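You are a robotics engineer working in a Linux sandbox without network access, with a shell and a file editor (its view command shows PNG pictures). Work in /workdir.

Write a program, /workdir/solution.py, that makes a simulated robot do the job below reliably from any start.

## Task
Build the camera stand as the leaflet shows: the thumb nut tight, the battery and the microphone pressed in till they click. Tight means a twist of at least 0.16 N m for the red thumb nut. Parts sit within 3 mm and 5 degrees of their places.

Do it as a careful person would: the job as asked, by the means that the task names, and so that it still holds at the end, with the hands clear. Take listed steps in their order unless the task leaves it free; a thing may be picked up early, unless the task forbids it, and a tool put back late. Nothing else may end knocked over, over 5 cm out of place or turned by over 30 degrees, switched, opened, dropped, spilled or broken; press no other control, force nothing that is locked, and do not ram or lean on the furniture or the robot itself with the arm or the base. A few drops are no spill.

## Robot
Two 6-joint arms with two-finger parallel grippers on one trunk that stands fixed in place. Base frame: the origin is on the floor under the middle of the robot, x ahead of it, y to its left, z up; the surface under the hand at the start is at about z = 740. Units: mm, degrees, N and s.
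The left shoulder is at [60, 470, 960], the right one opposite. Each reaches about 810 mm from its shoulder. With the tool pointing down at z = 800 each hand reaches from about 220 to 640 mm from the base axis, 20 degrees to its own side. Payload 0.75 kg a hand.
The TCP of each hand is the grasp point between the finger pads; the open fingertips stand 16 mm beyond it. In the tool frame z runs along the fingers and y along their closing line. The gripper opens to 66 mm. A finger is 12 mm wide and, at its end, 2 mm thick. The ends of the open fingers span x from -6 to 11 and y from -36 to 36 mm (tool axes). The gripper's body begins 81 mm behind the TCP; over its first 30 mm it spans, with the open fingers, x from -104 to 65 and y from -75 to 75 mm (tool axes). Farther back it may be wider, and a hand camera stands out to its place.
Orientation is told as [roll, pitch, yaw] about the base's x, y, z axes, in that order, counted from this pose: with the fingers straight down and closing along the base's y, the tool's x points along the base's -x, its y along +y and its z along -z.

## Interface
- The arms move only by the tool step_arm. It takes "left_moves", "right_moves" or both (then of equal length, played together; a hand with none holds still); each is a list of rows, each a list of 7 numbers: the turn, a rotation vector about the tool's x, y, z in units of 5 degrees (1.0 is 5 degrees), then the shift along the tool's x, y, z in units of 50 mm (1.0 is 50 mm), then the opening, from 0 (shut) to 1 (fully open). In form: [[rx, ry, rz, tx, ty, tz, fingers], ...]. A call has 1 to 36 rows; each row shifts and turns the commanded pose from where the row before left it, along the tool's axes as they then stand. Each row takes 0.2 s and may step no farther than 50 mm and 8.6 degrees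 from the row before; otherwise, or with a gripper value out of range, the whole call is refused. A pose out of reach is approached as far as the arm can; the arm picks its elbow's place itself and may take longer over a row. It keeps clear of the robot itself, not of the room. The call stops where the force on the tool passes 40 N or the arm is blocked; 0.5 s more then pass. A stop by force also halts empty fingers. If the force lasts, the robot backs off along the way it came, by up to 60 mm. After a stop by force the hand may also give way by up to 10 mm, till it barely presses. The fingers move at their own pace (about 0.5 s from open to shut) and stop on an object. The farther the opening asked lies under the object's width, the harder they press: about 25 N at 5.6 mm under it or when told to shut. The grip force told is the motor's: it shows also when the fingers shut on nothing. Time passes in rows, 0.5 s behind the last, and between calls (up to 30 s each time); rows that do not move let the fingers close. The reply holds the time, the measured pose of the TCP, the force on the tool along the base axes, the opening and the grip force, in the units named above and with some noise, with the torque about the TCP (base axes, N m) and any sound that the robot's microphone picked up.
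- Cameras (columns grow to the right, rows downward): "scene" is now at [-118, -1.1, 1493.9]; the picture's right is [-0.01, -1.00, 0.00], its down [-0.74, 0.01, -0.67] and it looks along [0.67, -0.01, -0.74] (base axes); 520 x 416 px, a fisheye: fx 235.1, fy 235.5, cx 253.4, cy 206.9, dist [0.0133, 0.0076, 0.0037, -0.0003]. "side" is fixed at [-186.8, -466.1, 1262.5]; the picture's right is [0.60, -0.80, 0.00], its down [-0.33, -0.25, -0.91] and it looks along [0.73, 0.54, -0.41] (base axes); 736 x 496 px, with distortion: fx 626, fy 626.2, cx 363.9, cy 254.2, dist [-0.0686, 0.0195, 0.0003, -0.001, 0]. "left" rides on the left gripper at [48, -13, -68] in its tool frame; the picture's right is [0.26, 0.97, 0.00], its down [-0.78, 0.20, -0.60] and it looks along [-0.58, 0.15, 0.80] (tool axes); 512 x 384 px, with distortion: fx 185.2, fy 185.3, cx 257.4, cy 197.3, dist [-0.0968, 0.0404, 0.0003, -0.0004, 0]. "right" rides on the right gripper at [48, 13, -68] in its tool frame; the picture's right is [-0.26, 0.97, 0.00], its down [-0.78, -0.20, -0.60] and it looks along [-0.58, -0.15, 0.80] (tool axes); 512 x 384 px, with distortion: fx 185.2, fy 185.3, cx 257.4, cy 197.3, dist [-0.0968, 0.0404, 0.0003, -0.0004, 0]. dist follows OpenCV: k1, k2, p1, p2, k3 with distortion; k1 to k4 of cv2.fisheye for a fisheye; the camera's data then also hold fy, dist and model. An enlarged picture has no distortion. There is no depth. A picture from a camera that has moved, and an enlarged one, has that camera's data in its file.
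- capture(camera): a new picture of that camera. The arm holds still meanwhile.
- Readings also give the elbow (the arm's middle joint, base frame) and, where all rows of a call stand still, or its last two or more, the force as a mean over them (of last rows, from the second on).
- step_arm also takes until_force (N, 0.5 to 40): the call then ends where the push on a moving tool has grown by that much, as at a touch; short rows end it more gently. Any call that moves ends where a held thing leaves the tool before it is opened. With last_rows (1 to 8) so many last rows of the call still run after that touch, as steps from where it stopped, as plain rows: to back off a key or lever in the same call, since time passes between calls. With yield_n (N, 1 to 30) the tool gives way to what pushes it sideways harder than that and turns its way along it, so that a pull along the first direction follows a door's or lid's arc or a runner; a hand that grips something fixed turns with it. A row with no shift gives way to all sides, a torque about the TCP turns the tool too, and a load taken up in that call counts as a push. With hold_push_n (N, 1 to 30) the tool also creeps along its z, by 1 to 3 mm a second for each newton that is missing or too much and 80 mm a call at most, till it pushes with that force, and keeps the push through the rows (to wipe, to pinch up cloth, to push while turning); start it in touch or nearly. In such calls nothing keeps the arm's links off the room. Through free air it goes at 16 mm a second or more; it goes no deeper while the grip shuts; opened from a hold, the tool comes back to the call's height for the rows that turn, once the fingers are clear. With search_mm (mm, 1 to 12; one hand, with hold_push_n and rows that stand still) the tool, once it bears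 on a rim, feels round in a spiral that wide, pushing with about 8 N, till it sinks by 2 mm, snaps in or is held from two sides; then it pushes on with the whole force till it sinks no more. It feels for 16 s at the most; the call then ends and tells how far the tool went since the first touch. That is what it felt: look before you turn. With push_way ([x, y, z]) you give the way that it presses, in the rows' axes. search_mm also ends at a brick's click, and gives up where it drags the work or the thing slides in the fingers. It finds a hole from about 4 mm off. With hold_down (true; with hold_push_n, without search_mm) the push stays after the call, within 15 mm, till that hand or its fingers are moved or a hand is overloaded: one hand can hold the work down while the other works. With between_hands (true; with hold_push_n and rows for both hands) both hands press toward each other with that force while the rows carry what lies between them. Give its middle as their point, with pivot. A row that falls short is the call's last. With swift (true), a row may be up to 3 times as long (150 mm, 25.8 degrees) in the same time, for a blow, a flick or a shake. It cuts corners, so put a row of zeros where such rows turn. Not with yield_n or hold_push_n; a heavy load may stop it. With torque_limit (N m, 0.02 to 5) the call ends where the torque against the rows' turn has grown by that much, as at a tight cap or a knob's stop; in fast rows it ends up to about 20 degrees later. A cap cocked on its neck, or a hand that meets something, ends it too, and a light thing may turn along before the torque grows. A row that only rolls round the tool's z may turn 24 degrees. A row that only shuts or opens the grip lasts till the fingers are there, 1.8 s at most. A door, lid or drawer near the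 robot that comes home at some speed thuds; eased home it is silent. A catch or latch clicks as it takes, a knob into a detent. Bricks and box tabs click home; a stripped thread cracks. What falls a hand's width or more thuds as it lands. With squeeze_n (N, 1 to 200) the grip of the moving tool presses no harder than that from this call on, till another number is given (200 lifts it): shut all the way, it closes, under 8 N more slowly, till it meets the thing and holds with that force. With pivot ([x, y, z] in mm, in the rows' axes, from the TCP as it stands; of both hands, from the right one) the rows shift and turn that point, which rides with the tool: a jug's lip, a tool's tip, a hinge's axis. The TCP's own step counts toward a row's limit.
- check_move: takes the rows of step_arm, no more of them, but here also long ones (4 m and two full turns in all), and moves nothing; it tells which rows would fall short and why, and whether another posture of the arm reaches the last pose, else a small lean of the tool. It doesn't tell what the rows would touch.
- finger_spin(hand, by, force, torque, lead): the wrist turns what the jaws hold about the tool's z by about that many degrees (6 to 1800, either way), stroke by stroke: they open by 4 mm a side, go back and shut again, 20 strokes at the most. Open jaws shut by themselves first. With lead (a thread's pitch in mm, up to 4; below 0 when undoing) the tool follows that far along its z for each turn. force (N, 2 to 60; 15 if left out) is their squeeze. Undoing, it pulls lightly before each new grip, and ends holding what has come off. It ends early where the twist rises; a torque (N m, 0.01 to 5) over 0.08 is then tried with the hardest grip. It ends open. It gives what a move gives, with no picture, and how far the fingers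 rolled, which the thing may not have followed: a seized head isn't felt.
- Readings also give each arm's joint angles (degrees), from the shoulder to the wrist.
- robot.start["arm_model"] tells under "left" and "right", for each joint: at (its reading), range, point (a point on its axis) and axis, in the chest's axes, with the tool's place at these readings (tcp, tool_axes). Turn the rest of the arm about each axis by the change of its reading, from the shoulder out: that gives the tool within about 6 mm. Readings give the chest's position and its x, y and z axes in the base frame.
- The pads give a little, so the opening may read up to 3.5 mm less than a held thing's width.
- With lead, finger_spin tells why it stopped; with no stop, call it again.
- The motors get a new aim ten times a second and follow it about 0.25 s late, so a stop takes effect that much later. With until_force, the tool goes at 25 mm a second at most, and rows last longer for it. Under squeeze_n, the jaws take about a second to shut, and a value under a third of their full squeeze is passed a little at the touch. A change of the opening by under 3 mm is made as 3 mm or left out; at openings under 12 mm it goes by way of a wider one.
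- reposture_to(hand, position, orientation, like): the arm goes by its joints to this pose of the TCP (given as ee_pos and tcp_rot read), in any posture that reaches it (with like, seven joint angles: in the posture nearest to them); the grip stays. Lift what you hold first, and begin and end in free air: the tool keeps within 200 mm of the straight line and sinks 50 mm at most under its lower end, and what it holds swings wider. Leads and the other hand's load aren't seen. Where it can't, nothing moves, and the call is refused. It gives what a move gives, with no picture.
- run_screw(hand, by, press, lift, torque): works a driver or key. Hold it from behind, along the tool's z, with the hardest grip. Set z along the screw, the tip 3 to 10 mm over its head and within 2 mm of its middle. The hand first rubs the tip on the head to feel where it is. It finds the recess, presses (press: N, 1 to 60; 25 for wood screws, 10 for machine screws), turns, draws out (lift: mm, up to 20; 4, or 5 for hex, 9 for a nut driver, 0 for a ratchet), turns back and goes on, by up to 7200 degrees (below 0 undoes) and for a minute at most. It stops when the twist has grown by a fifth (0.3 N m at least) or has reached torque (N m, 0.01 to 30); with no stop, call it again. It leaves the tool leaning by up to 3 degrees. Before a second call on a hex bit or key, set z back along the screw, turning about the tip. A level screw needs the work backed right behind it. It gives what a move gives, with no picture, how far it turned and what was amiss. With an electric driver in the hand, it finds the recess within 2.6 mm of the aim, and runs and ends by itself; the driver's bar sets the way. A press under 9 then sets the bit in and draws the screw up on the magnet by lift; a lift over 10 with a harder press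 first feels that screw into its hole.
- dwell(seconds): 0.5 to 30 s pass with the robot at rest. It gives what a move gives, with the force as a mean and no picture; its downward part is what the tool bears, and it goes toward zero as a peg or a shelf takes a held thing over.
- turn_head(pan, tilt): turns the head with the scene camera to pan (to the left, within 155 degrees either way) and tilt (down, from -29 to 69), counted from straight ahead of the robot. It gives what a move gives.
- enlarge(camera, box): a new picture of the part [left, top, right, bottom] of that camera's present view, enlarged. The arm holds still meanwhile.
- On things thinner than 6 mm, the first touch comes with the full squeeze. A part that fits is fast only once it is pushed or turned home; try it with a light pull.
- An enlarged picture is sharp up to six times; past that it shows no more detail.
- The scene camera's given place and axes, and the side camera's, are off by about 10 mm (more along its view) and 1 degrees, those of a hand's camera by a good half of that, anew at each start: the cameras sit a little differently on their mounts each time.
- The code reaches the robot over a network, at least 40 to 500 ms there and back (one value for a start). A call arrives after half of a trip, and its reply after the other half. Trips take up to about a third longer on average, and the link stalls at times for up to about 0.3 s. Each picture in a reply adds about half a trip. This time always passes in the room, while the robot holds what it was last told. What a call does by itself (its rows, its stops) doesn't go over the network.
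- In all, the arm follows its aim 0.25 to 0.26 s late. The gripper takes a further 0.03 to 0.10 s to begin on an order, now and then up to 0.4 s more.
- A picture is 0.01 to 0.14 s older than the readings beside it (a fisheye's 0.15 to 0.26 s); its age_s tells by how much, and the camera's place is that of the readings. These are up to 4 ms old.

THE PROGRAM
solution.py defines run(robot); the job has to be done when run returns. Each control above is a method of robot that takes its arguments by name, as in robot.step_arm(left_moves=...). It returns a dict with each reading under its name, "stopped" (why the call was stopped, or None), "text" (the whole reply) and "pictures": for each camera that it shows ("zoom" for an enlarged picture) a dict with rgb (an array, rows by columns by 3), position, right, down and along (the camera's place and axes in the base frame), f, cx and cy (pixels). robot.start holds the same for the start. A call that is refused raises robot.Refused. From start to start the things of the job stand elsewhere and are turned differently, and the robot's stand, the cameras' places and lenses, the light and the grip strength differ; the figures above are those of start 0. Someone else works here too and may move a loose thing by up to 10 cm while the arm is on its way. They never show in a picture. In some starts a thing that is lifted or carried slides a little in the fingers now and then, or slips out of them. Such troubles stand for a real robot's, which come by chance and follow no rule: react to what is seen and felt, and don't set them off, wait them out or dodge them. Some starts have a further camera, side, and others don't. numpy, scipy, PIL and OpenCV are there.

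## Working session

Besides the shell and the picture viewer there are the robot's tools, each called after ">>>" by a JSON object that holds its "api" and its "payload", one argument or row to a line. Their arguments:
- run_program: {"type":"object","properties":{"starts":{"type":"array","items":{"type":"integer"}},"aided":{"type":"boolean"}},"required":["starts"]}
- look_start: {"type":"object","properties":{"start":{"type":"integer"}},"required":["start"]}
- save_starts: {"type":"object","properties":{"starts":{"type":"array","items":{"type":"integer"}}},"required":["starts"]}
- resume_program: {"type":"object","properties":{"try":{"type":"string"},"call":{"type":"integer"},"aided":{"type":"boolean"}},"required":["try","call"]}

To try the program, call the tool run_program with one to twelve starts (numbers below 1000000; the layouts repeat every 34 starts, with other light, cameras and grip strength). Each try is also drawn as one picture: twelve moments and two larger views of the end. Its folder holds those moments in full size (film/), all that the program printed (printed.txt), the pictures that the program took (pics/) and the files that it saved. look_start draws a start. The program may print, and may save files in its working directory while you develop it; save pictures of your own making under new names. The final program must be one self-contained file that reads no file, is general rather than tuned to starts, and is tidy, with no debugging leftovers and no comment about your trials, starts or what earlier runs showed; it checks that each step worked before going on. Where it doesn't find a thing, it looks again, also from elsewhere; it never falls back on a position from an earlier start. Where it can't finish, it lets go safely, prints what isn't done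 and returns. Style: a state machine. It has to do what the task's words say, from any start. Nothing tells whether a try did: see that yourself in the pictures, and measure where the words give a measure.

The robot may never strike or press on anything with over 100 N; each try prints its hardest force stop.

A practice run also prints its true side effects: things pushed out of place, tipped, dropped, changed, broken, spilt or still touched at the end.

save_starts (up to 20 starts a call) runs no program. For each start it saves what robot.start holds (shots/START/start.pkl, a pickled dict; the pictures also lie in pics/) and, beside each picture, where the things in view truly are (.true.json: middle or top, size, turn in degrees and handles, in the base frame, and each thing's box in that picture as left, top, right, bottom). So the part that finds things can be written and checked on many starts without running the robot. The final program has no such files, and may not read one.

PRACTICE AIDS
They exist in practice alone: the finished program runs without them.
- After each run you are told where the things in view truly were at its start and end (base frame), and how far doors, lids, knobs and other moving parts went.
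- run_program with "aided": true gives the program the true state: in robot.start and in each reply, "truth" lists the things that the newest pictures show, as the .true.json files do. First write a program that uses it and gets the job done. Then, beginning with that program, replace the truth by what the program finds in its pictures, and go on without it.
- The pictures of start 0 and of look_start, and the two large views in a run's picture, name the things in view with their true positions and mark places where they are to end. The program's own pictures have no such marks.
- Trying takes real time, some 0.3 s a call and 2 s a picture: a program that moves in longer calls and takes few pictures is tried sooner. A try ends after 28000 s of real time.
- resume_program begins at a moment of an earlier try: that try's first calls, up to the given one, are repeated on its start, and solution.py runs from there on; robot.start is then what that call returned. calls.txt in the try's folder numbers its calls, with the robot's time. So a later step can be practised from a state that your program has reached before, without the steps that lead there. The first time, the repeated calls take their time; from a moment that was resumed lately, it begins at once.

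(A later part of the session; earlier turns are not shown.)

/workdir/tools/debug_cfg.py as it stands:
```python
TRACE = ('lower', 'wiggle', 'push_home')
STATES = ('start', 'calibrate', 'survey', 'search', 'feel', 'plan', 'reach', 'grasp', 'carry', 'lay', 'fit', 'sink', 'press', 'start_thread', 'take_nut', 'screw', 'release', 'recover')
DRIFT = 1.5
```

>>> {"api": "run_program", "payload": {
  "starts": [1000,1001,1002,1003,1004,1005,1006,1007,1008,1009,1010,1011]
}}

```text
start 1000: the program ran to its end; ended at 1473 s after 740 calls; force stops 0; side effects: none; picture: runs/038_start1000/film.png
truly, at the start (base frame, mm): square column middle [598.0, 372.0, 836.0], turned -90.0 degrees; black arm middle [521.0, 245.0, 767.0], turned 0.0 degrees; steel counterweight middle [450.0, -321.0, 761.0], turned -131.0 degrees; ring light middle [612.0, -212.0, 758.0], turned -113.0 degrees; blue camera middle [351.0, -129.0, 761.0], turned -31.0 degrees; orange battery middle [399.0, 365.0, 762.0], turned -62.0 degrees; red thumb nut middle [476.0, -384.0, 756.0], turned 95.0 degrees; microphone middle [678.0, -410.0, 752.0], turned -107.0 degrees; steel foot middle [518.0, 13.0, 771.0], turned -90.0 degrees; project board middle [523.0, 10.0, 759.0], turned -90.0 degrees
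truly, at the end (base frame, mm): square column middle [519.0, 54.0, 846.0], turned -90.0 degrees; black arm middle [519.0, 2.0, 916.0], turned -89.0 degrees; steel counterweight middle [519.0, 114.0, 921.0], turned 172.0 degrees; ring light middle [519.0, -57.0, 913.0], turned -147.0 degrees; blue camera middle [520.0, -57.0, 912.0], turned 91.0 degrees; orange battery middle [518.0, 117.0, 772.0], turned 90.0 degrees; red thumb nut middle [519.0, 53.0, 929.0], turned 31.0 degrees; microphone middle [520.0, -58.0, 950.0], turned 132.0 degrees
Setback: the arm is not where it was.

start 1001: the program ran to its end; ended at 1385 s after 724 calls; force stops 0; side effects: none; picture: runs/038_start1001/film.png
truly, at the start (base frame, mm): square column middle [598.0, 422.0, 836.0], turned -90.0 degrees; black arm middle [521.0, 295.0, 767.0], turned 0.0 degrees; steel counterweight middle [590.0, -375.0, 752.0], turned -45.0 degrees; ring light middle [531.0, -236.0, 758.0], turned 51.0 degrees; blue camera middle [696.0, -329.0, 761.0], turned 49.0 degrees; orange battery middle [337.0, 216.0, 753.0], turned 177.0 degrees; red thumb nut middle [343.0, 9.0, 747.0], turned 125.0 degrees; microphone middle [332.0, -235.0, 752.0], turned 128.0 degrees; steel foot middle [518.0, 63.0, 771.0], turned -90.0 degrees; project board middle [523.0, 60.0, 759.0], turned -90.0 degrees
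truly, at the end (base frame, mm): square column middle [520.0, 104.0, 846.0], turned -90.0 degrees; black arm middle [521.0, 52.0, 916.0], turned -89.0 degrees; steel counterweight middle [520.0, 164.0, 921.0], turned 6.0 degrees; ring light middle [521.0, -7.0, 913.0], turned 141.0 degrees; blue camera middle [522.0, -7.0, 913.0], turned 91.0 degrees; orange battery middle [519.0, 167.0, 772.0], turned -90.0 degrees; red thumb nut middle [521.0, 102.0, 929.0], turned 87.0 degrees; microphone middle [523.0, -8.0, 950.0], turned -102.0 degrees
Setback: the right arm was stopped: stopped in row 7 (right hand): the held thing left the tool; the commanded pose is now the measured one.

start 1002: the program ran to its end; ended at 1377 s after 725 calls; force stops 0; side effects: none; picture: runs/038_start1002/film.png
truly, at the start (base frame, mm): square column middle [598.0, 422.0, 836.0], turned -90.0 degrees; black arm middle [521.0, 295.0, 767.0], turned 0.0 degrees; steel counterweight middle [474.0, -202.0, 761.0], turned -54.0 degrees; ring light middle [624.0, -192.0, 758.0], turned -114.0 degrees; blue camera middle [356.0, 28.0, 761.0], turned -179.0 degrees; orange battery middle [369.0, 137.0, 761.0], turned -136.0 degrees; red thumb nut middle [375.0, -120.0, 756.0], turned 158.0 degrees; microphone middle [385.0, -275.0, 761.0], turned -74.0 degrees; steel foot middle [518.0, 63.0, 771.0], turned -90.0 degrees; project board middle [523.0, 60.0, 759.0], turned -90.0 degrees
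truly, at the end (base frame, mm): square column middle [519.0, 104.0, 846.0], turned -90.0 degrees; black arm middle [521.0, 52.0, 916.0], turned -89.0 degrees; steel counterweight middle [519.0, 164.0, 921.0], turned -5.0 degrees; ring light middle [521.0, -6.0, 913.0], turned -67.0 degrees; blue camera middle [522.0, -7.0, 913.0], turned -89.0 degrees; orange battery middle [518.0, 167.0, 772.0], turned 90.0 degrees; red thumb nut middle [520.0, 103.0, 929.0], turned -120.0 degrees; microphone middle [522.0, -8.0, 950.0], turned -138.0 degrees
Setback: something is in the way of the left hand.

start 1003: the program ran to its end; ended at 1367 s after 735 calls; force stops 0; side effects: none; picture: runs/038_start1003/film.png
truly, at the start (base frame, mm): square column middle [598.0, 422.0, 836.0], turned -90.0 degrees; black arm middle [521.0, 295.0, 767.0], turned 0.0 degrees; steel counterweight middle [378.0, -64.0, 761.0], turned 125.0 degrees; ring light middle [592.0, -173.0, 758.0], turned 96.0 degrees; blue camera middle [482.0, -362.0, 761.0], turned 47.0 degrees; orange battery middle [529.0, 444.0, 762.0], turned -52.0 degrees; red thumb nut middle [559.0, -396.0, 747.0], turned -173.0 degrees; microphone middle [653.0, -289.0, 761.0], turned 171.0 degrees; steel foot middle [518.0, 63.0, 771.0], turned -90.0 degrees; project board middle [523.0, 60.0, 759.0], turned -90.0 degrees
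truly, at the end (base frame, mm): square column middle [518.0, 104.0, 846.0], turned -90.0 degrees; black arm middle [518.0, 52.0, 916.0], turned -90.0 degrees; steel counterweight middle [518.0, 164.0, 921.0], turned 81.0 degrees; ring light middle [518.0, -7.0, 913.0], turned 57.0 degrees; blue camera middle [518.0, -8.0, 912.0], turned 90.0 degrees; orange battery middle [518.0, 167.0, 772.0], turned -90.0 degrees; red thumb nut middle [518.0, 103.0, 929.0], turned -58.0 degrees; microphone middle [518.0, -9.0, 950.0], turned -160.0 degrees

start 1004: the program ran to its end; ended at 1547 s after 726 calls; force stops 0; side effects: none; picture: runs/038_start1004/film.png
truly, at the start (base frame, mm): square column middle [598.0, 372.0, 836.0], turned -90.0 degrees; black arm middle [475.0, 260.0, 767.0], turned 180.0 degrees; steel counterweight middle [724.0, -323.0, 752.0], turned 86.0 degrees; ring light middle [575.0, -224.0, 758.0], turned -166.0 degrees; blue camera middle [346.0, -77.0, 761.0], turned 170.0 degrees; orange battery middle [405.0, 144.0, 762.0], turned 140.0 degrees; red thumb nut middle [350.0, -239.0, 747.0], turned 10.0 degrees; microphone middle [539.0, -424.0, 752.0], turned -95.0 degrees; steel foot middle [518.0, 13.0, 771.0], turned -90.0 degrees; project board middle [523.0, 10.0, 759.0], turned -90.0 degrees
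truly, at the end (base frame, mm): square column middle [519.0, 54.0, 846.0], turned -90.0 degrees; black arm middle [519.0, 2.0, 916.0], turned -90.0 degrees; steel counterweight middle [519.0, 114.0, 921.0], turned 29.0 degrees; ring light middle [520.0, -57.0, 913.0], turned 132.0 degrees; blue camera middle [520.0, -57.0, 912.0], turned -89.0 degrees; orange battery middle [518.0, 117.0, 772.0], turned -90.0 degrees; red thumb nut middle [519.0, 53.0, 929.0], turned 126.0 degrees; microphone middle [520.0, -58.0, 950.0], turned -104.0 degrees

start 1005: the program ran to its end; ended at 1380 s after 729 calls; force stops 0; side effects: none; picture: runs/038_start1005/film.png
truly, at the start (base frame, mm): square column middle [548.0, 322.0, 836.0], turned -90.0 degrees; black arm middle [471.0, 195.0, 767.0], turned 0.0 degrees; steel counterweight middle [289.0, -317.0, 752.0], turned 180.0 degrees; ring light middle [535.0, -265.0, 758.0], turned -90.0 degrees; blue camera middle [589.0, -89.0, 770.0], turned 121.0 degrees; orange battery middle [665.0, 316.0, 753.0], turned -9.0 degrees; red thumb nut middle [288.0, -125.0, 747.0], turned -69.0 degrees; microphone middle [299.0, -249.0, 752.0], turned -1.0 degrees; steel foot middle [468.0, -37.0, 771.0], turned -90.0 degrees; project board middle [473.0, -40.0, 759.0], turned -90.0 degrees
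truly, at the end (base frame, mm): square column middle [469.0, 4.0, 846.0], turned -90.0 degrees; black arm middle [469.0, -48.0, 916.0], turned -89.0 degrees; steel counterweight middle [468.0, 64.0, 921.0], turned 121.0 degrees; ring light middle [470.0, -107.0, 913.0], turned 141.0 degrees; blue camera middle [470.0, -107.0, 912.0], turned 91.0 degrees; orange battery middle [468.0, 67.0, 772.0], turned -90.0 degrees; red thumb nut middle [469.0, 2.0, 929.0], turned -17.0 degrees; microphone middle [471.0, -108.0, 950.0], turned -75.0 degrees

start 1006: the program ran to its end; ended at 1453 s after 696 calls; force stops 0; side effects: none; picture: runs/038_start1006/film.png
truly, at the start (base frame, mm): square column middle [598.0, 522.0, 836.0], turned -90.0 degrees; black arm middle [414.0, 524.0, 767.0], turned 128.0 degrees; steel counterweight middle [499.0, -20.0, 761.0], turned 98.0 degrees; ring light middle [632.0, -70.0, 758.0], turned -81.0 degrees; blue camera middle [398.0, 40.0, 770.0], turned -4.0 degrees; orange battery middle [658.0, 562.0, 761.0], turned 130.0 degrees; red thumb nut middle [572.0, -287.0, 747.0], turned -97.0 degrees; microphone middle [365.0, -121.0, 755.0], turned 132.0 degrees; steel foot middle [518.0, 163.0, 771.0], turned -90.0 degrees; project board middle [523.0, 160.0, 759.0], turned -90.0 degrees
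truly, at the end (base frame, mm): square column middle [519.0, 204.0, 846.0], turned 0.0 degrees; black arm middle [520.0, 152.0, 916.0], turned -89.0 degrees; steel counterweight middle [519.0, 265.0, 921.0], turned -5.0 degrees; ring light middle [520.0, 93.0, 913.0], turned -90.0 degrees; blue camera middle [521.0, 93.0, 912.0], turned -89.0 degrees; orange battery middle [518.0, 267.0, 772.0], turned 90.0 degrees; red thumb nut middle [519.0, 203.0, 929.0], turned -29.0 degrees; microphone middle [521.0, 92.0, 950.0], turned -102.0 degrees
Setback: the left arm was stopped: stopped in row 16 (left hand): the held thing left the tool; the commanded pose is now the measured one.

start 1007: the program ran to its end; ended at 1474 s after 769 calls; force stops 0; side effects: none; picture: runs/038_start1007/film.png
truly, at the start (base frame, mm): square column middle [548.0, 322.0, 836.0], turned -90.0 degrees; black arm middle [356.0, 259.0, 767.0], turned -107.0 degrees; steel counterweight middle [400.0, -314.0, 761.0], turned 155.0 degrees; ring light middle [567.0, -280.0, 758.0], turned -95.0 degrees; blue camera middle [600.0, -90.0, 770.0], turned 22.0 degrees; orange battery middle [605.0, 313.0, 762.0], turned 3.0 degrees; red thumb nut middle [282.0, -213.0, 747.0], turned -170.0 degrees; microphone middle [580.0, -158.0, 761.0], turned 77.0 degrees; steel foot middle [468.0, -37.0, 771.0], turned -90.0 degrees; project board middle [473.0, -40.0, 759.0], turned -90.0 degrees
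truly, at the end (base frame, mm): square column middle [470.0, 3.0, 846.0], turned -90.0 degrees; black arm middle [471.0, -49.0, 916.0], turned -90.0 degrees; steel counterweight middle [470.0, 64.0, 921.0], turned -66.0 degrees; ring light middle [472.0, -108.0, 913.0], turned 163.0 degrees; blue camera middle [472.0, -108.0, 912.0], turned -90.0 degrees; orange battery middle [469.0, 66.0, 772.0], turned 90.0 degrees; red thumb nut middle [471.0, 2.0, 929.0], turned 124.0 degrees; microphone middle [473.0, -109.0, 950.0], turned -102.0 degrees
Setback: the camera is not where it was.
Setback: the right arm was stopped: stopped in row 6 (right hand): the held thing left the tool; the commanded pose is now the measured one.

start 1008: the program ran to its end; ended at 1460 s after 694 calls; force stops 0; side effects: none; picture: runs/038_start1008/film.png
truly, at the start (base frame, mm): square column middle [548.0, 422.0, 836.0], turned -90.0 degrees; black arm middle [386.0, 450.0, 767.0], turned -119.0 degrees; steel counterweight middle [569.0, -349.0, 757.0], turned 39.0 degrees; ring light middle [524.0, -156.0, 758.0], turned 2.0 degrees; blue camera middle [294.0, -234.0, 761.0], turned -76.0 degrees; orange battery middle [291.0, 213.0, 753.0], turned -13.0 degrees; red thumb nut middle [305.0, 41.0, 747.0], turned -25.0 degrees; microphone middle [432.0, -305.0, 761.0], turned -70.0 degrees; steel foot middle [468.0, 63.0, 771.0], turned -90.0 degrees; project board middle [473.0, 60.0, 759.0], turned -90.0 degrees; leaflet middle [789.0, 28.0, 873.0], turned -97.0 degrees
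truly, at the end (base frame, mm): square column middle [469.0, 104.0, 846.0], turned 90.0 degrees; black arm middle [470.0, 52.0, 916.0], turned -89.0 degrees; steel counterweight middle [469.0, 164.0, 921.0], turned -108.0 degrees; ring light middle [470.0, -8.0, 913.0], turned -80.0 degrees; blue camera middle [471.0, -7.0, 912.0], turned -89.0 degrees; orange battery middle [468.0, 167.0, 772.0], turned -90.0 degrees; red thumb nut middle [469.0, 103.0, 929.0], turned -82.0 degrees; microphone middle [471.0, -8.0, 950.0], turned -91.0 degrees
Setback: the battery is not where it was.

start 1009: the program ran to its end; ended at 2003 s after 872 calls; force stops 0; side effects: none; picture: runs/038_start1009/film.png
truly, at the start (base frame, mm): square column middle [598.0, 422.0, 836.0], turned -90.0 degrees; black arm middle [440.0, 520.0, 764.0], turned -89.0 degrees; steel counterweight middle [563.0, -415.0, 752.0], turned 23.0 degrees; ring light middle [703.0, -286.0, 755.0], turned 9.0 degrees; blue camera middle [392.0, -247.0, 770.0], turned 17.0 degrees; orange battery middle [723.0, 392.0, 753.0], turned -45.0 degrees; red thumb nut middle [495.0, -366.0, 747.0], turned 5.0 degrees; microphone middle [639.0, 15.0, 761.0], turned -64.0 degrees; steel foot middle [518.0, 63.0, 771.0], turned -90.0 degrees; project board middle [523.0, 60.0, 759.0], turned -90.0 degrees
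truly, at the end (base frame, mm): square column middle [519.0, 104.0, 846.0], turned -90.0 degrees; black arm middle [520.0, 52.0, 916.0], turned -90.0 degrees; steel counterweight middle [520.0, 164.0, 921.0], turned 55.0 degrees; ring light middle [520.0, -7.0, 913.0], turned 30.0 degrees; blue camera middle [520.0, -8.0, 912.0], turned -90.0 degrees; orange battery middle [519.0, 167.0, 772.0], turned -90.0 degrees; red thumb nut middle [519.0, 103.0, 929.0], turned 166.0 degrees; microphone middle [521.0, -9.0, 950.0], turned -153.0 degrees

start 1010: the program ran to its end; ended at 1819 s after 849 calls; force stops 0; side effects: none; picture: runs/038_start1010/film.png
truly, at the start (base frame, mm): square column middle [548.0, 322.0, 836.0], turned -90.0 degrees; black arm middle [418.0, 286.0, 767.0], turned -90.0 degrees; steel counterweight middle [338.0, -226.0, 761.0], turned 83.0 degrees; ring light middle [542.0, -296.0, 758.0], turned 101.0 degrees; blue camera middle [272.0, -87.0, 761.0], turned -60.0 degrees; orange battery middle [315.0, 50.0, 760.0], turned 138.0 degrees; red thumb nut middle [428.0, -335.0, 756.0], turned 162.0 degrees; microphone middle [492.0, -468.0, 752.0], turned 12.0 degrees; steel foot middle [468.0, -37.0, 771.0], turned -90.0 degrees; project board middle [473.0, -40.0, 759.0], turned -90.0 degrees
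truly, at the end (base frame, mm): square column middle [469.0, 4.0, 846.0], turned -90.0 degrees; black arm middle [470.0, -48.0, 916.0], turned -90.0 degrees; steel counterweight middle [469.0, 64.0, 921.0], turned 172.0 degrees; ring light middle [469.0, -108.0, 912.0], turned -85.0 degrees; blue camera middle [470.0, -107.0, 912.0], turned 90.0 degrees; orange battery middle [468.0, 67.0, 772.0], turned -90.0 degrees; red thumb nut middle [469.0, 3.0, 929.0], turned -84.0 degrees; microphone middle [470.0, -109.0, 950.0], turned -79.0 degrees
Setback: the ring light is not where it was.

start 1011: the program ran to its end; ended at 1443 s after 710 calls; force stops 0; side effects: none; picture: runs/038_start1011/film.png
truly, at the start (base frame, mm): square column middle [548.0, 472.0, 836.0], turned -90.0 degrees; black arm middle [368.0, 460.0, 767.0], turned -95.0 degrees; steel counterweight middle [454.0, -338.0, 752.0], turned 106.0 degrees; ring light middle [535.0, -115.0, 758.0], turned -90.0 degrees; blue camera middle [294.0, 100.0, 761.0], turned -66.0 degrees; orange battery middle [339.0, 214.0, 762.0], turned -160.0 degrees; red thumb nut middle [369.0, -184.0, 756.0], turned -147.0 degrees; microphone middle [597.0, -258.0, 761.0], turned -173.0 degrees; steel foot middle [468.0, 113.0, 771.0], turned -90.0 degrees; project board middle [473.0, 110.0, 759.0], turned -90.0 degrees
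truly, at the end (base frame, mm): square column middle [469.0, 154.0, 846.0], turned -90.0 degrees; black arm middle [470.0, 102.0, 916.0], turned -89.0 degrees; steel counterweight middle [469.0, 214.0, 921.0], turned -82.0 degrees; ring light middle [470.0, 43.0, 913.0], turned -114.0 degrees; blue camera middle [471.0, 43.0, 912.0], turned -89.0 degrees; orange battery middle [469.0, 217.0, 772.0], turned -90.0 degrees; red thumb nut middle [469.0, 153.0, 929.0], turned -72.0 degrees; microphone middle [471.0, 42.0, 950.0], turned -163.0 degrees
```

```bash
cd /workdir && cmp solution.py exp/sol038.py && echo same && wc solution.py && ls && ls -d */038* */*/038* 2>/dev/null | head -30
```

```text
same
  2551  15680 129367 solution.py
build.sh
exp
pics
runs
shots
solution.py
src
start0
tools
runs/038_start1000
runs/038_start1001
runs/038_start1002
runs/038_start1003
runs/038_start1004
runs/038_start1005
runs/038_start1006
runs/038_start1007
runs/038_start1008
runs/038_start1009
runs/038_start1010
runs/038_start1011
```

```bash
cd /workdir && ls runs/038_start1001 runs/038_start1001/film && ls runs/038_start1001/*.png; cat runs/038_start1001/printed.txt | tail -30; echo; ls tools
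```

```text
runs/038_start1001:
calls.txt
film
film.png
pics
printed.txt
solution.py

runs/038_start1001/film:
00_0s.png
01_52s.png
02_85s.png
03_171s.png
04_246s.png
05_355s.png
06_445s.png
07_616s.png
08_847s.png
09_1104s.png
10_1226s.png
11_1385s.png
runs/038_start1001/film.png
Setback: the right arm was stopped: stopped in row 7 (right hand): the held thing left the tool; the commanded pose is now the measured one.

ba.py
debug.py
debug_cfg.py
dev.py
ed.py
gm.py
gm2.py
lg.sh
pics.py
pm.py
sheet.py
show.py
st.py
truth.py
```

View /workdir/runs/038_start1001/film.png

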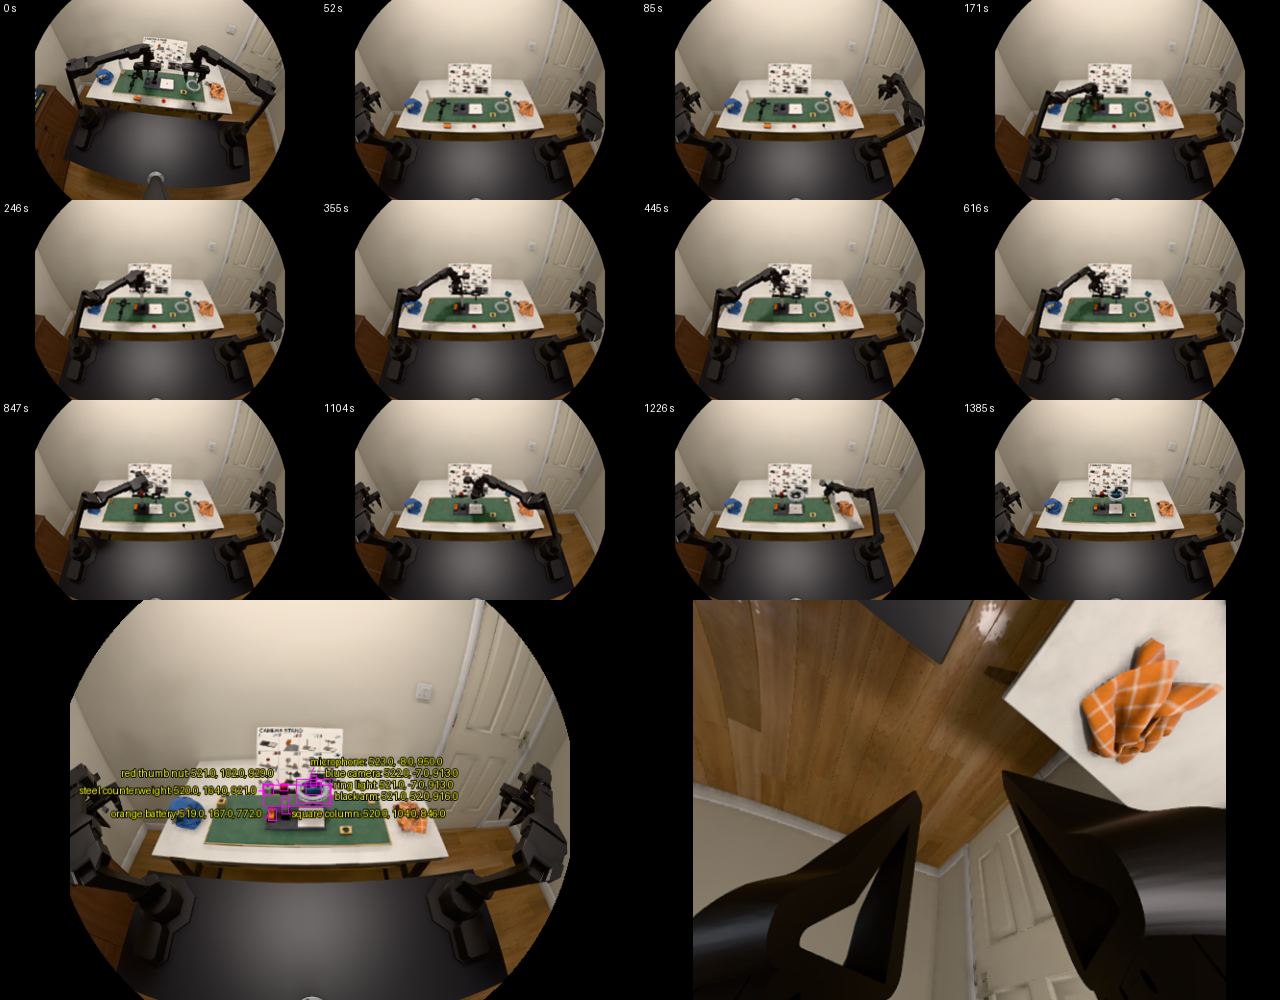

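View /workdir/runs/038_start1007/film.png

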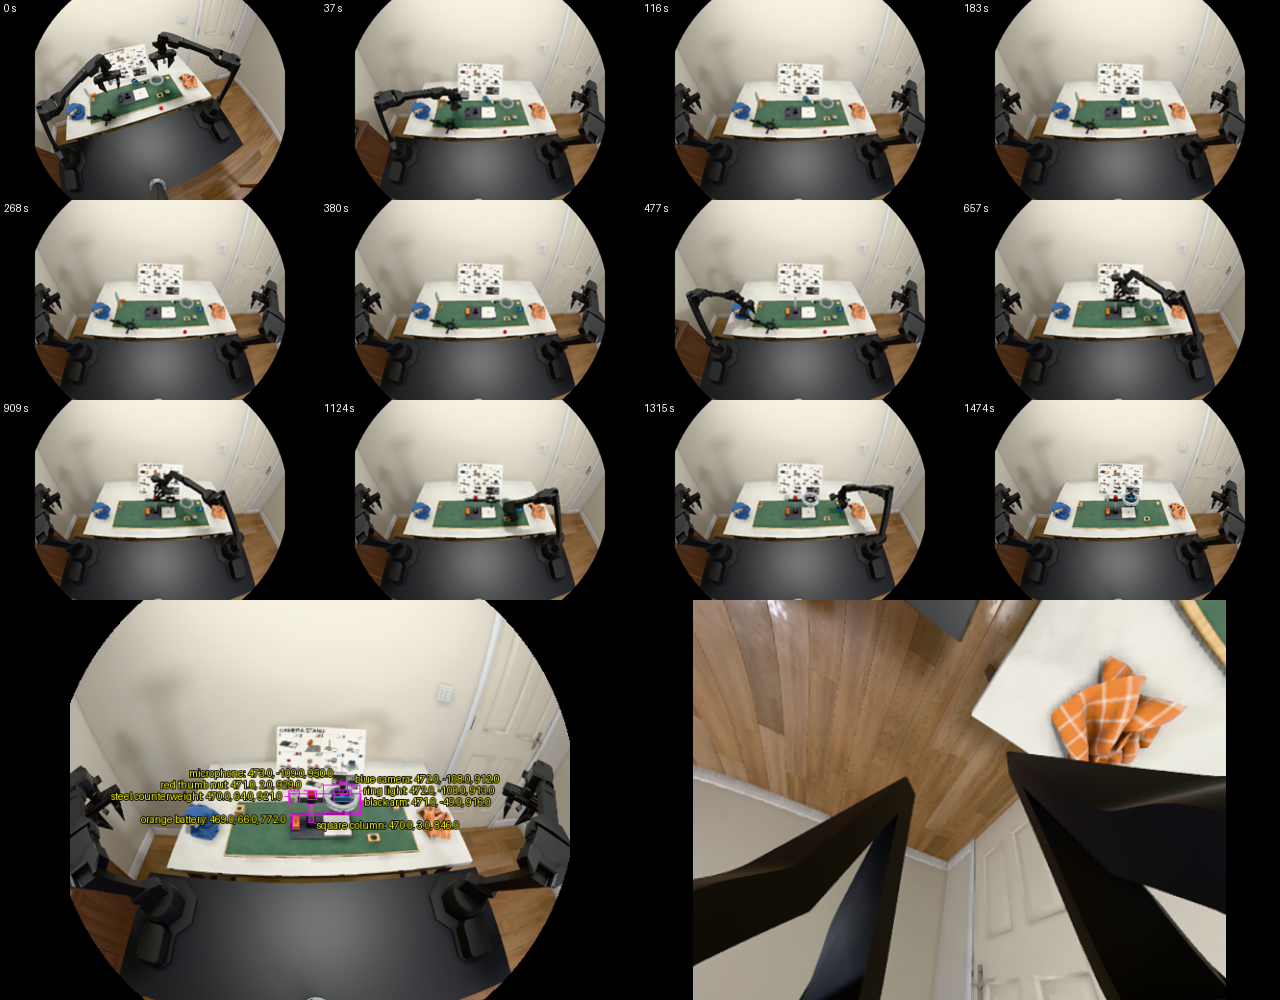

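```bash
cd /workdir && for d in runs/038_start*; do echo "== $d"; cat $d/printed.txt | cut -c1-200; done
```

```text
== runs/038_start1000
Setback: the arm is not where it was.
== runs/038_start1001
Setback: the right arm was stopped: stopped in row 7 (right hand): the held thing left the tool; the commanded pose is now the measured one.
== runs/038_start1002
Setback: something is in the way of the left hand.
== runs/038_start1003
== runs/038_start1004
== runs/038_start1005
== runs/038_start1006
Setback: the left arm was stopped: stopped in row 16 (left hand): the held thing left the tool; the commanded pose is now the measured one.
== runs/038_start1007
Setback: the camera is not where it was.
Setback: the right arm was stopped: stopped in row 6 (right hand): the held thing left the tool; the commanded pose is now the measured one.
== runs/038_start1008
Setback: the battery is not where it was.
== runs/038_start1009
== runs/038_start1010
Setback: the ring light is not where it was.
== runs/038_start1011
```

View /workdir/start0/pics/000_side.png

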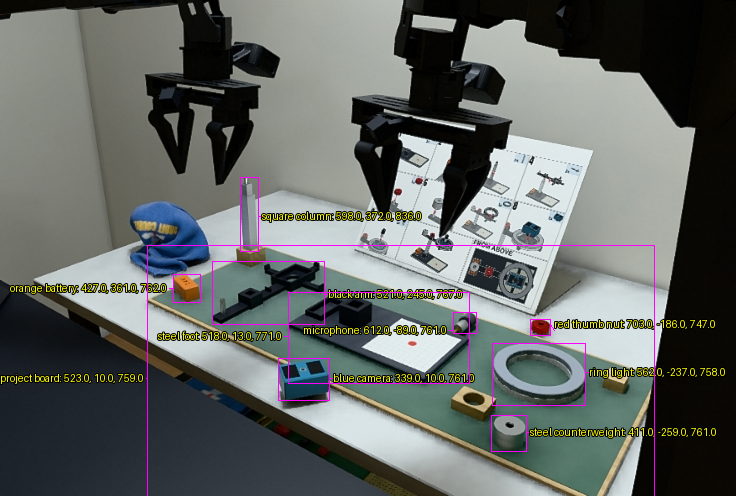

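```bash
cd /workdir && ls shots/0 shots/0/pics && cat shots/0/pics/*scene*.true.json | head -c 5000; echo; cat tools/truth.py; ls -la src; cat build.sh
```

```text
shots/0:
pics
start.pkl

shots/0/pics:
000_left.json
000_left.png
000_left.true.json
000_right.json
000_right.png
000_right.true.json
000_scene.json
000_scene.png
000_scene.true.json
000_side.json
000_side.png
000_side.true.json
{"time_s": 0.0, "things": [{"name": "square column", "centre": [598.0, 372.0, 836.0], "size": [20.0, 20.0, 174.0], "yaw": -90.0, "tilt": 0, "foot_top_z": [749.0, 923.0], "box": [153, 170, 166, 199]}, {"name": "black arm", "centre": [521.0, 245.0, 767.0], "size": [257.0, 138.0, 37.0], "yaw": 0.0, "tilt": 0, "foot_top_z": [749.0, 786.0], "box": [175, 189, 206, 239]}, {"name": "steel counterweight", "centre": [411.0, -259.0, 761.0], "size": [38.0, 38.0, 24.0], "yaw": -30.0, "tilt": 0, "foot_top_z": [749.0, 773.0], "box": [308, 225, 318, 237]}, {"name": "ring light", "centre": [562.0, -237.0, 758.0], "size": [128.0, 128.0, 18.0], "yaw": -85.0, "tilt": 0, "foot_top_z": [749.0, 767.0], "box": [287, 191, 316, 216]}, {"name": "blue camera", "centre": [339.0, 10.0, 761.0], "size": [60.0, 42.0, 43.0], "yaw": 144.0, "tilt": 0, "foot_top_z": [740.0, 783.0], "box": [235, 237, 253, 258]}, {"name": "orange battery", "centre": [427.0, 361.0, 762.0], "size": [26.0, 56.0, 26.0], "yaw": -17.0, "tilt": 0, "foot_top_z": [749.0, 775.0], "box": [150, 223, 165, 236]}, {"name": "red thumb nut", "centre": [703.0, -186.0, 747.0], "size": [30.0, 30.0, 15.0], "yaw": 23.0, "tilt": 0, "foot_top_z": [740.0, 755.0]}, {"name": "microphone", "centre": [612.0, -89.0, 761.0], "size": [24.0, 24.0, 60.0], "yaw": 179.0, "tilt": 90, "foot_top_z": [749.0, 773.0]}, {"name": "steel foot", "centre": [518.0, 13.0, 771.0], "size":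 [255.0, 136.0, 44.0], "yaw": -90.0, "tilt": 0, "foot_top_z": [749.0, 793.0], "box": [211, 199, 276, 226]}, {"name": "project board", "centre": [523.0, 10.0, 759.0], "size": [790.0, 300.0, 39.0], "yaw": -90.0, "tilt": 0, "foot_top_z": [740.0, 779.0], "box": [146, 188, 344, 244]}]}
import json,glob,sys
def truth(s):
    T={}
    for f in glob.glob(f'/workdir/shots/{s}/pics/*.true.json'):
        for t in json.load(open(f))['things']: T[t['name']]=t
    return T
if __name__=='__main__':
    names=['project board','steel foot','square column','black arm','steel counterweight','ring light','blue camera','orange battery','red thumb nut','microphone']
    for n in names:
        print(n)
        for s in range(34):
            t=truth(s).get(n)
            print('  ',s, None if t is None else (t['centre'],t['size'],t['yaw'],t['tilt'],t['foot_top_z']))
    print(set(k for s in range(34) for k in truth(s)))
total 156
drwxr-xr-x 2 agent agent  4096 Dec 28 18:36 .
drwxr-xr-x 9 agent agent  4096 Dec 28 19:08 ..
-rw-r--r-- 1 agent agent   617 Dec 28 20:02 00_head.py
-rw-r--r-- 1 agent agent  3206 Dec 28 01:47 10_geom.py
-rw-r--r-- 1 agent agent  6444 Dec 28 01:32 20_mesh.py
-rw-r--r-- 1 agent agent 10722 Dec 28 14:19 30_parts.py
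-rw-r--r-- 1 agent agent 17951 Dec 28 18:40 40_vision.py
-rw-r--r-- 1 agent agent 11467 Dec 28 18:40 50_find.py
-rw-r--r-- 1 agent agent 18243 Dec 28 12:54 60_arm.py
-rw-r--r-- 1 agent agent 21104 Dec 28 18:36 70_plan.py
-rw-r--r-- 1 agent agent  5576 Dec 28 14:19 75_feel.py
-rw-r--r-- 1 agent agent 34037 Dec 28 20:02 80_job.py
#!/bin/bash
# usage: build.sh -> final;   build.sh dev [STOP_AT] [MAX_TRIES] [state.pkl to resume from] [extra.py] -> with the development wrapper
cd /workdir
cat src/*.py > solution.py
if [ "$1" = dev ]; then
cat $5 /dev/null >> solution.py
cat >> solution.py <<X
STOP_AT = "$2"; MAX_TRIES = ${3:-99}; RESUME = "$( [ -n "$4" ] && base64 -w0 $4)"
$(cat tools/debug_cfg.py)
X
cat tools/debug.py >> solution.py
fi
python3 -c "exec(open('solution.py').read())" && rm -f log.txt && wc -l solution.py
```

```bash
cd /workdir && cat src/30_parts.py
```

```text
# ---------------------------------------------------------------- the kit
# The world frame is the board's: its origin lies on the table under the board's middle, x points
# away from the robot and y to its left.

WOOD, GREEN, BLACK, WHITE, RED, ORANGE, BLUE, STEEL, GLASS, NAVY = range(10)
MAT, FOOT = 9.0, 19.0
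SOCKET, TRAY, GRID = (-5.0, 44.8), (-5.0, 106.9), (-5.0, -63.6)
COLUMN_HOLDER = (75.0, 362.0)
CRADLE, PIN = 110.2, -62.1
LEAFLET_LEAN = 27.0
# Flat tops of the board and of what is fixed on it: x, y, half sizes, height.
TERRACES = [(0, 0, 150, 395, MAT), (-5, 2.5, 68, 127.5, FOOT), (*SOCKET, 19, 19, 53), (*TRAY, 32, 17, 29),
            (-79.6, -206.3, 18, 24, 24.5), (85.3, -345.7, 14, 14, 27), (*COLUMN_HOLDER, 20, 20, 39)]


def ground(points, margin=0.0, terraces=TERRACES):
    """Height of the table or the board under these points."""
    height = np.zeros(np.shape(points)[:-1])
    for x, y, half_x, half_y, top in terraces:
        over = (np.abs(points[..., 0] - x) < half_x + margin) & (np.abs(points[..., 1] - y) < half_y + margin)
        height[over] = top
    return height


def floor(points):
    """The same without the small things that stand on the board."""
    return ground(points, terraces=TERRACES[:2])


def board_mesh():
    mesh = Mesh().box(WOOD, -150, 150, -395, 395, 0, 7.2).decal(GREEN, rect(144, 389.2, MAT - 0.3))
    for x, y, half_x, half_y, top in TERRACES[4:]:
        mesh.stack(WOOD, (half_x, half_y, MAT), (half_x, half_y, top), x=x, y=y)
    return mesh.decal(WOOD, circle(13.9, TERRACES[4][4] + 0.1, *TERRACES[4][:2]))


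def leaflet_mesh():
    """The leaflet's panel with the frames of its drawings; the origin is the middle of its lower edge."""
    T = frame(rot_y(LEAFLET_LEAN) @ [[0, 0, -1], [-1, 0, 0], [0, 1, 0]])
    mesh = Mesh().loft(WHITE, *[apply(T, rect(209, 150.5, z, 0, 152.5)) for z in (-3, 0)])
    for half_x, half_y, x in ((201, 132, 0), (201, 44, 0), (50.2, 132, -50.2), (50.2, 132, 50.2)):
        mesh.decal(WHITE, apply(T, rect(half_x, half_y, 0.1, x, 142)))
    return mesh


def foot_mesh():
    mesh = Mesh().stack(BLACK, (68, 127.5, MAT), (68, 127.5, FOOT - 1), (67, 126.5, FOOT), x=-5, y=2.5)
    mesh.decal(WHITE, rect(55.7, 55.7, FOOT + 0.1, *GRID)).decal(RED, circle(6.5, FOOT + 0.2, *GRID, n=16))
    mesh.stack(BLACK, (18.9, 18.9, FOOT), (18.9, 18.9, 53), (11.7, 11.7, 53), (10.3, 10.3, 51.6), (10.3, 10.3, FOOT),
               x=SOCKET[0], y=SOCKET[1], hollow=True)
    return mesh.stack(BLACK, (32.1, 16.9, FOOT), (32.1, 16.9, 28.8), (29.6, 14.6, 28.8), (28.3, 13.3, 27.5),
                      (28.3, 13.3, FOOT), x=TRAY[0], y=TRAY[1], hollow=True)


def column_mesh():
    mesh = Mesh().stack(STEEL, (10, 10, 0), (10, 10, 140))
    mesh.stack(STEEL, (7.05, 7.05, 140), (7.05, 7.05, 160.4), (5.5, 5.5, 162))
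    return mesh.lathe(STEEL, (4, 162), (4, 173), (3, 174), n=16)


def arm_mesh():
    mesh = Mesh().box(BLACK, -77.8, -14.9, -10.8, 10.8, 0, 7.2).box(BLACK, 14.9, CRADLE - 33.9, -10.8, 10.8, 0, 7.2)
    mesh.stack(BLACK, (14.9, 14.9, 0), (14.9, 14.9, 22), (7.3, 7.3, 22), (7.3, 7.3, 0), hollow=True)
    mesh.lathe(STEEL, (4.05, 7.2), (4.05, 33.2), (2.7, 37), x=PIN, n=16)
    mesh.stack(BLACK, (33.9, 24.9, 0), (33.9, 24.9, 17.2), (32, 23, 17.2), (30.5, 21.5, 15.7), (30.5, 21.5, 0),
               x=CRADLE, hollow=True)
    a = np.radians(np.arange(0, 360, 15))
    hole = np.c_[np.cos(a), np.sin(a), 0 * a]
    rim = hole / np.maximum(np.abs(hole[:, :1]) / 30.5, np.abs(hole[:, 1:2]) / 21.5) + [CRADLE, 0, 0]
    hole = 14.8 * hole + [CRADLE, 0, 0]
    mesh.loft(BLACK, rim, rim + 6.9 * UP, hole + 6.9 * UP, hole, hollow=True, edges=False)
    mesh.lathe(BLACK, (14.81, 0), (14.81, 6.9), (14.8, 6.9), (14.8, 0), x=CRADLE, n=24, hollow=True)
    for turn, inner in ((0, 33.9), (90, 24.9), (180, None), (270, 24.9)):
        T = frame(rot_z(turn), (CRADLE, 0, 0))
        if inner:
            mesh.loft(BLACK, *[apply(T, rect((69 - inner) / 2, 5.8, z, (69 + inner) / 2)) for z in (0, 7)])
        mesh.loft(BLACK, *[apply(T, rect(half, 5.8, z, 69 - half)) for half, z in ((2.2, 7), (2.2, 13.8), (1, 16))])
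    return mesh


def camera_mesh():
    mesh = Mesh().block(BLUE, 30, 21, 13, 43, 1.5).lathe(BLACK, (10.5, 0), (12, 1.5), (12, 13))
    mesh.decal(GLASS, rect(10, 14.9, 43.1, 17.1)).decal(GLASS, rect(10, 14.9, 43.1, -17.1))
    return mesh.decal(STEEL, circle(4.1, 43.1, n=16)).decal(BLACK, circle(2.4, 43.2, n=16))


def microphone_mesh():
    mesh = Mesh().lathe(WOOD, (0.8, 0), (1.7, 1.5), (1.7, 14), n=12).lathe(STEEL, (8, 14), (8, 34), n=24)
    return mesh.lathe(BLACK, (8.7, 34), (12, 37.3), (12, 54), (8.3, 60), n=24)


def tube_mesh(colour, *profile, n=32):
    return Mesh().lathe(colour, *profile, hollow=True, n=n)


def nut_mesh():
    return tube_mesh(RED, (9.5, 0), (9.5, 4.4), (15, 4.5), (15, 14.55), (14.55, 15), (4.75, 15), (4.3, 14.55), (4.3, 0),
                     n=40)


class Part:
    """A part of the kit, and what is known of it at present.

    anchor: the middle of its main patch of colour. order: how many turns about its z leave it the same.
    ups: its directions that can point up when it lies about; the steady ones come first.
    pinches: (point, closing axis, width) for the fingertips. seat: its pose on the part named base.
    travel: how far it moves from the first touch to its seat. fastening: what is done to it there.
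    can_be_felt: it is small enough to be hidden by a cloth, and stands firm under a touch on its flat top.
    """

    def __init__(self, name, mesh, colour, anchor, order, ups, steady, pinches, base, seat, travel, fastening=None):
        self.name, self.mesh, self.colour, self.anchor = name, mesh, colour, np.array(anchor, float)
        self.order, self.ups, self.steady, self.pinches = order, unit(ups), steady, pinches
        self.base, self.seat, self.travel, self.fastening = base, seat, travel, fastening
        self.corners = np.unique(mesh.quads.reshape(-1, 3).round(2), axis=0)
        self.skin = mesh.surface(3.0)[0]
        self.dabs, faces = mesh.surface(3.0 * np.sqrt(len(self.skin) / 150))
        self.dab_colours = mesh.colours[faces]
        self.radius = np.linalg.norm(self.corners - self.anchor, axis=1).max()
        self.sprawl = np.linalg.norm((self.corners - self.anchor) @ rot_between(self.ups[0], UP)[:2].T, axis=1).max()
        self.twins = frame(rot_z(np.arange(order) * 360 / order))
        self.rise = max(45.0, travel + 25)
        self.entry = 2.0 if fastening == "thread" else 4.0
        self.sway = 2.0 if name in ("ring light", "thumb nut") else 0.8
        self.can_be_felt = name in ("battery", "thumb nut", "counterweight")
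        self.play = spread(0.3, 0.7) if base else spread((0.7, 0.7, 0.05), (0.05, 0.05, 0.3))
        self.pose, self.ink, self.threaded, self.seated = None, np.zeros(4), False, False
        self.sightings, self.felt = [], False

    @property
    def round(self):
        return self.order > 4

    def found_at(self, pose, felt=False):
        """Notes that the part has been seen, or felt, lying loose at a new pose."""
        self.pose, self.ink, self.threaded, self.seated = pose, np.zeros(4), False, False
        self.sightings, self.felt = self.sightings + [self.middle()], felt

    def left_its_place(self):
        self.pose, self.felt = None, False

    def chain(self):
        """The parts that carry this one in the stand, from the foot up, and itself."""
        return (self.base.chain() if self.base else ()) + (self,)

    def place(self):
        """Its pose in the finished stand."""
        return self.base.place() @ self.seat if self.base else self.pose

    def middle(self, pose=None):
        return apply(self.pose if pose is None else pose, self.anchor)

    def lying(self, up, yaw, x, y):
        """Its pose when it lies with its anchor over x, y."""
        R = rot_z(yaw) @ rot_between(up, UP)
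        height = floor(np.array([x, y])) - ((self.corners - self.anchor) @ R[2]).min()
        return frame(R, (x, y, height)) @ shift(*-self.anchor)

    def yaws(self, up, step):
        """The turns about the vertical that give different looks."""
        if up[2] > 0.999:
            return [0.0] if self.round else np.arange(0, 360 / self.order, step)
        return np.arange(0, 360, step)

    def nearest_twin(self, pose, like):
        """Of the poses that look the same as pose, the one nearest to like."""
        M = pose[:3, :3].T @ like[:3, :3]
        turn = np.degrees(np.arctan2(M[1, 0] - M[0, 1], M[0, 0] + M[1, 1]))
        if not self.round:
            turn = np.round(turn * self.order / 360) * 360 / self.order
        return pose @ frame(rot_z(turn))


def make_kit():
    """The parts by their names, in the leaflet's order."""
    X, Y, Z = np.eye(3)
    parts = [
        Part("foot", foot_mesh(), BLACK, (-5, 2.5, FOOT), 1, [Z], 1, [], None, np.eye(4), 0),
        Part("battery", Mesh().block(ORANGE, 28, 13, 0, 26, 1.3), ORANGE, (0, 0, 13), 2, [Z, Y, X, -Z], 2,
             [((0, 0, 23), Y, 26), ((0, 0, 23), X, 56), ((0, 0, 13), X, 56), ((0, 0, 13), Z, 26)],
             "foot", shift(*TRAY, FOOT), 10, "click"),
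        Part("column", column_mesh(), STEEL, (0, 0, 80), 4, [Z, X], 2,
             [((0, 0, 85), Y, 20), ((0, 0, 120), Y, 20)], "foot", shift(*SOCKET, FOOT), 34),
        Part("arm", arm_mesh(), BLACK, (CRADLE, 0, 9), 1, [Z], 1,
             [((0, 0, 13), Y, 30), ((0, 0, 18), X, 30)], "column", frame(rot_z(-90), (0, 0, 140)), 22),
        Part("thumb nut", nut_mesh(), RED, (0, 0, 9), 24, [Z, X], 1,
             [((0, 0, 11.5), Y, 30)], "column", shift(0, 0, 162.4), 11.6, "thread"),
        Part("counterweight", tube_mesh(STEEL, (19, 0), (19, 24), (5.5, 24), (4.3, 22.8), (4.3, 0)), STEEL,
             (0, 0, 12), 24, [Z, X], 1, [((0, 0, 14), Y, 38)], "arm", shift(PIN, 0, 7.2), 30),
        Part("ring light", tube_mesh(STEEL, (64, 0), (64, 17), (63, 18), (46.6, 18), (45.6, 17), (45.6, 0), n=64),
             STEEL, (0, 0, 14), 36, [Z], 1, [((0, 54.8, 13), Y, 18.4), ((0, 54.8, 16), Y, 18.4)],
             "arm", shift(CRADLE, 0, 7), 9),
        Part("camera", camera_mesh(), BLUE, (0, 0, 28), 2, [Z, Y, X, -Z, (0, 0.81, 0.59), (0.58, 0, 0.81)], 3,
             [((0, 0, 34), Y, 42), ((0, 0, 34), X, 60), ((0, 0, 28), X, 60)],
             "arm", shift(CRADLE, 0, -6.1), 10.3),
        Part("microphone", microphone_mesh(), BLACK, (0, 0, 46), 24, [X, (0.95, 0, -0.3), (0.75, 0, 0.66), Z], 1,
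             [((0, 0, 44), Y, 24), ((0, 0, 51), Y, 24), ((0, 0, 24), Y, 16), ((0, 0, 4.5), Y, 3.4)],
             "camera", shift(0, 0, 29), 14, "click"),
    ]
    kit = {part.name: part for part in parts}
    for part in parts:
        part.base = kit.get(part.base)
    return kit
```

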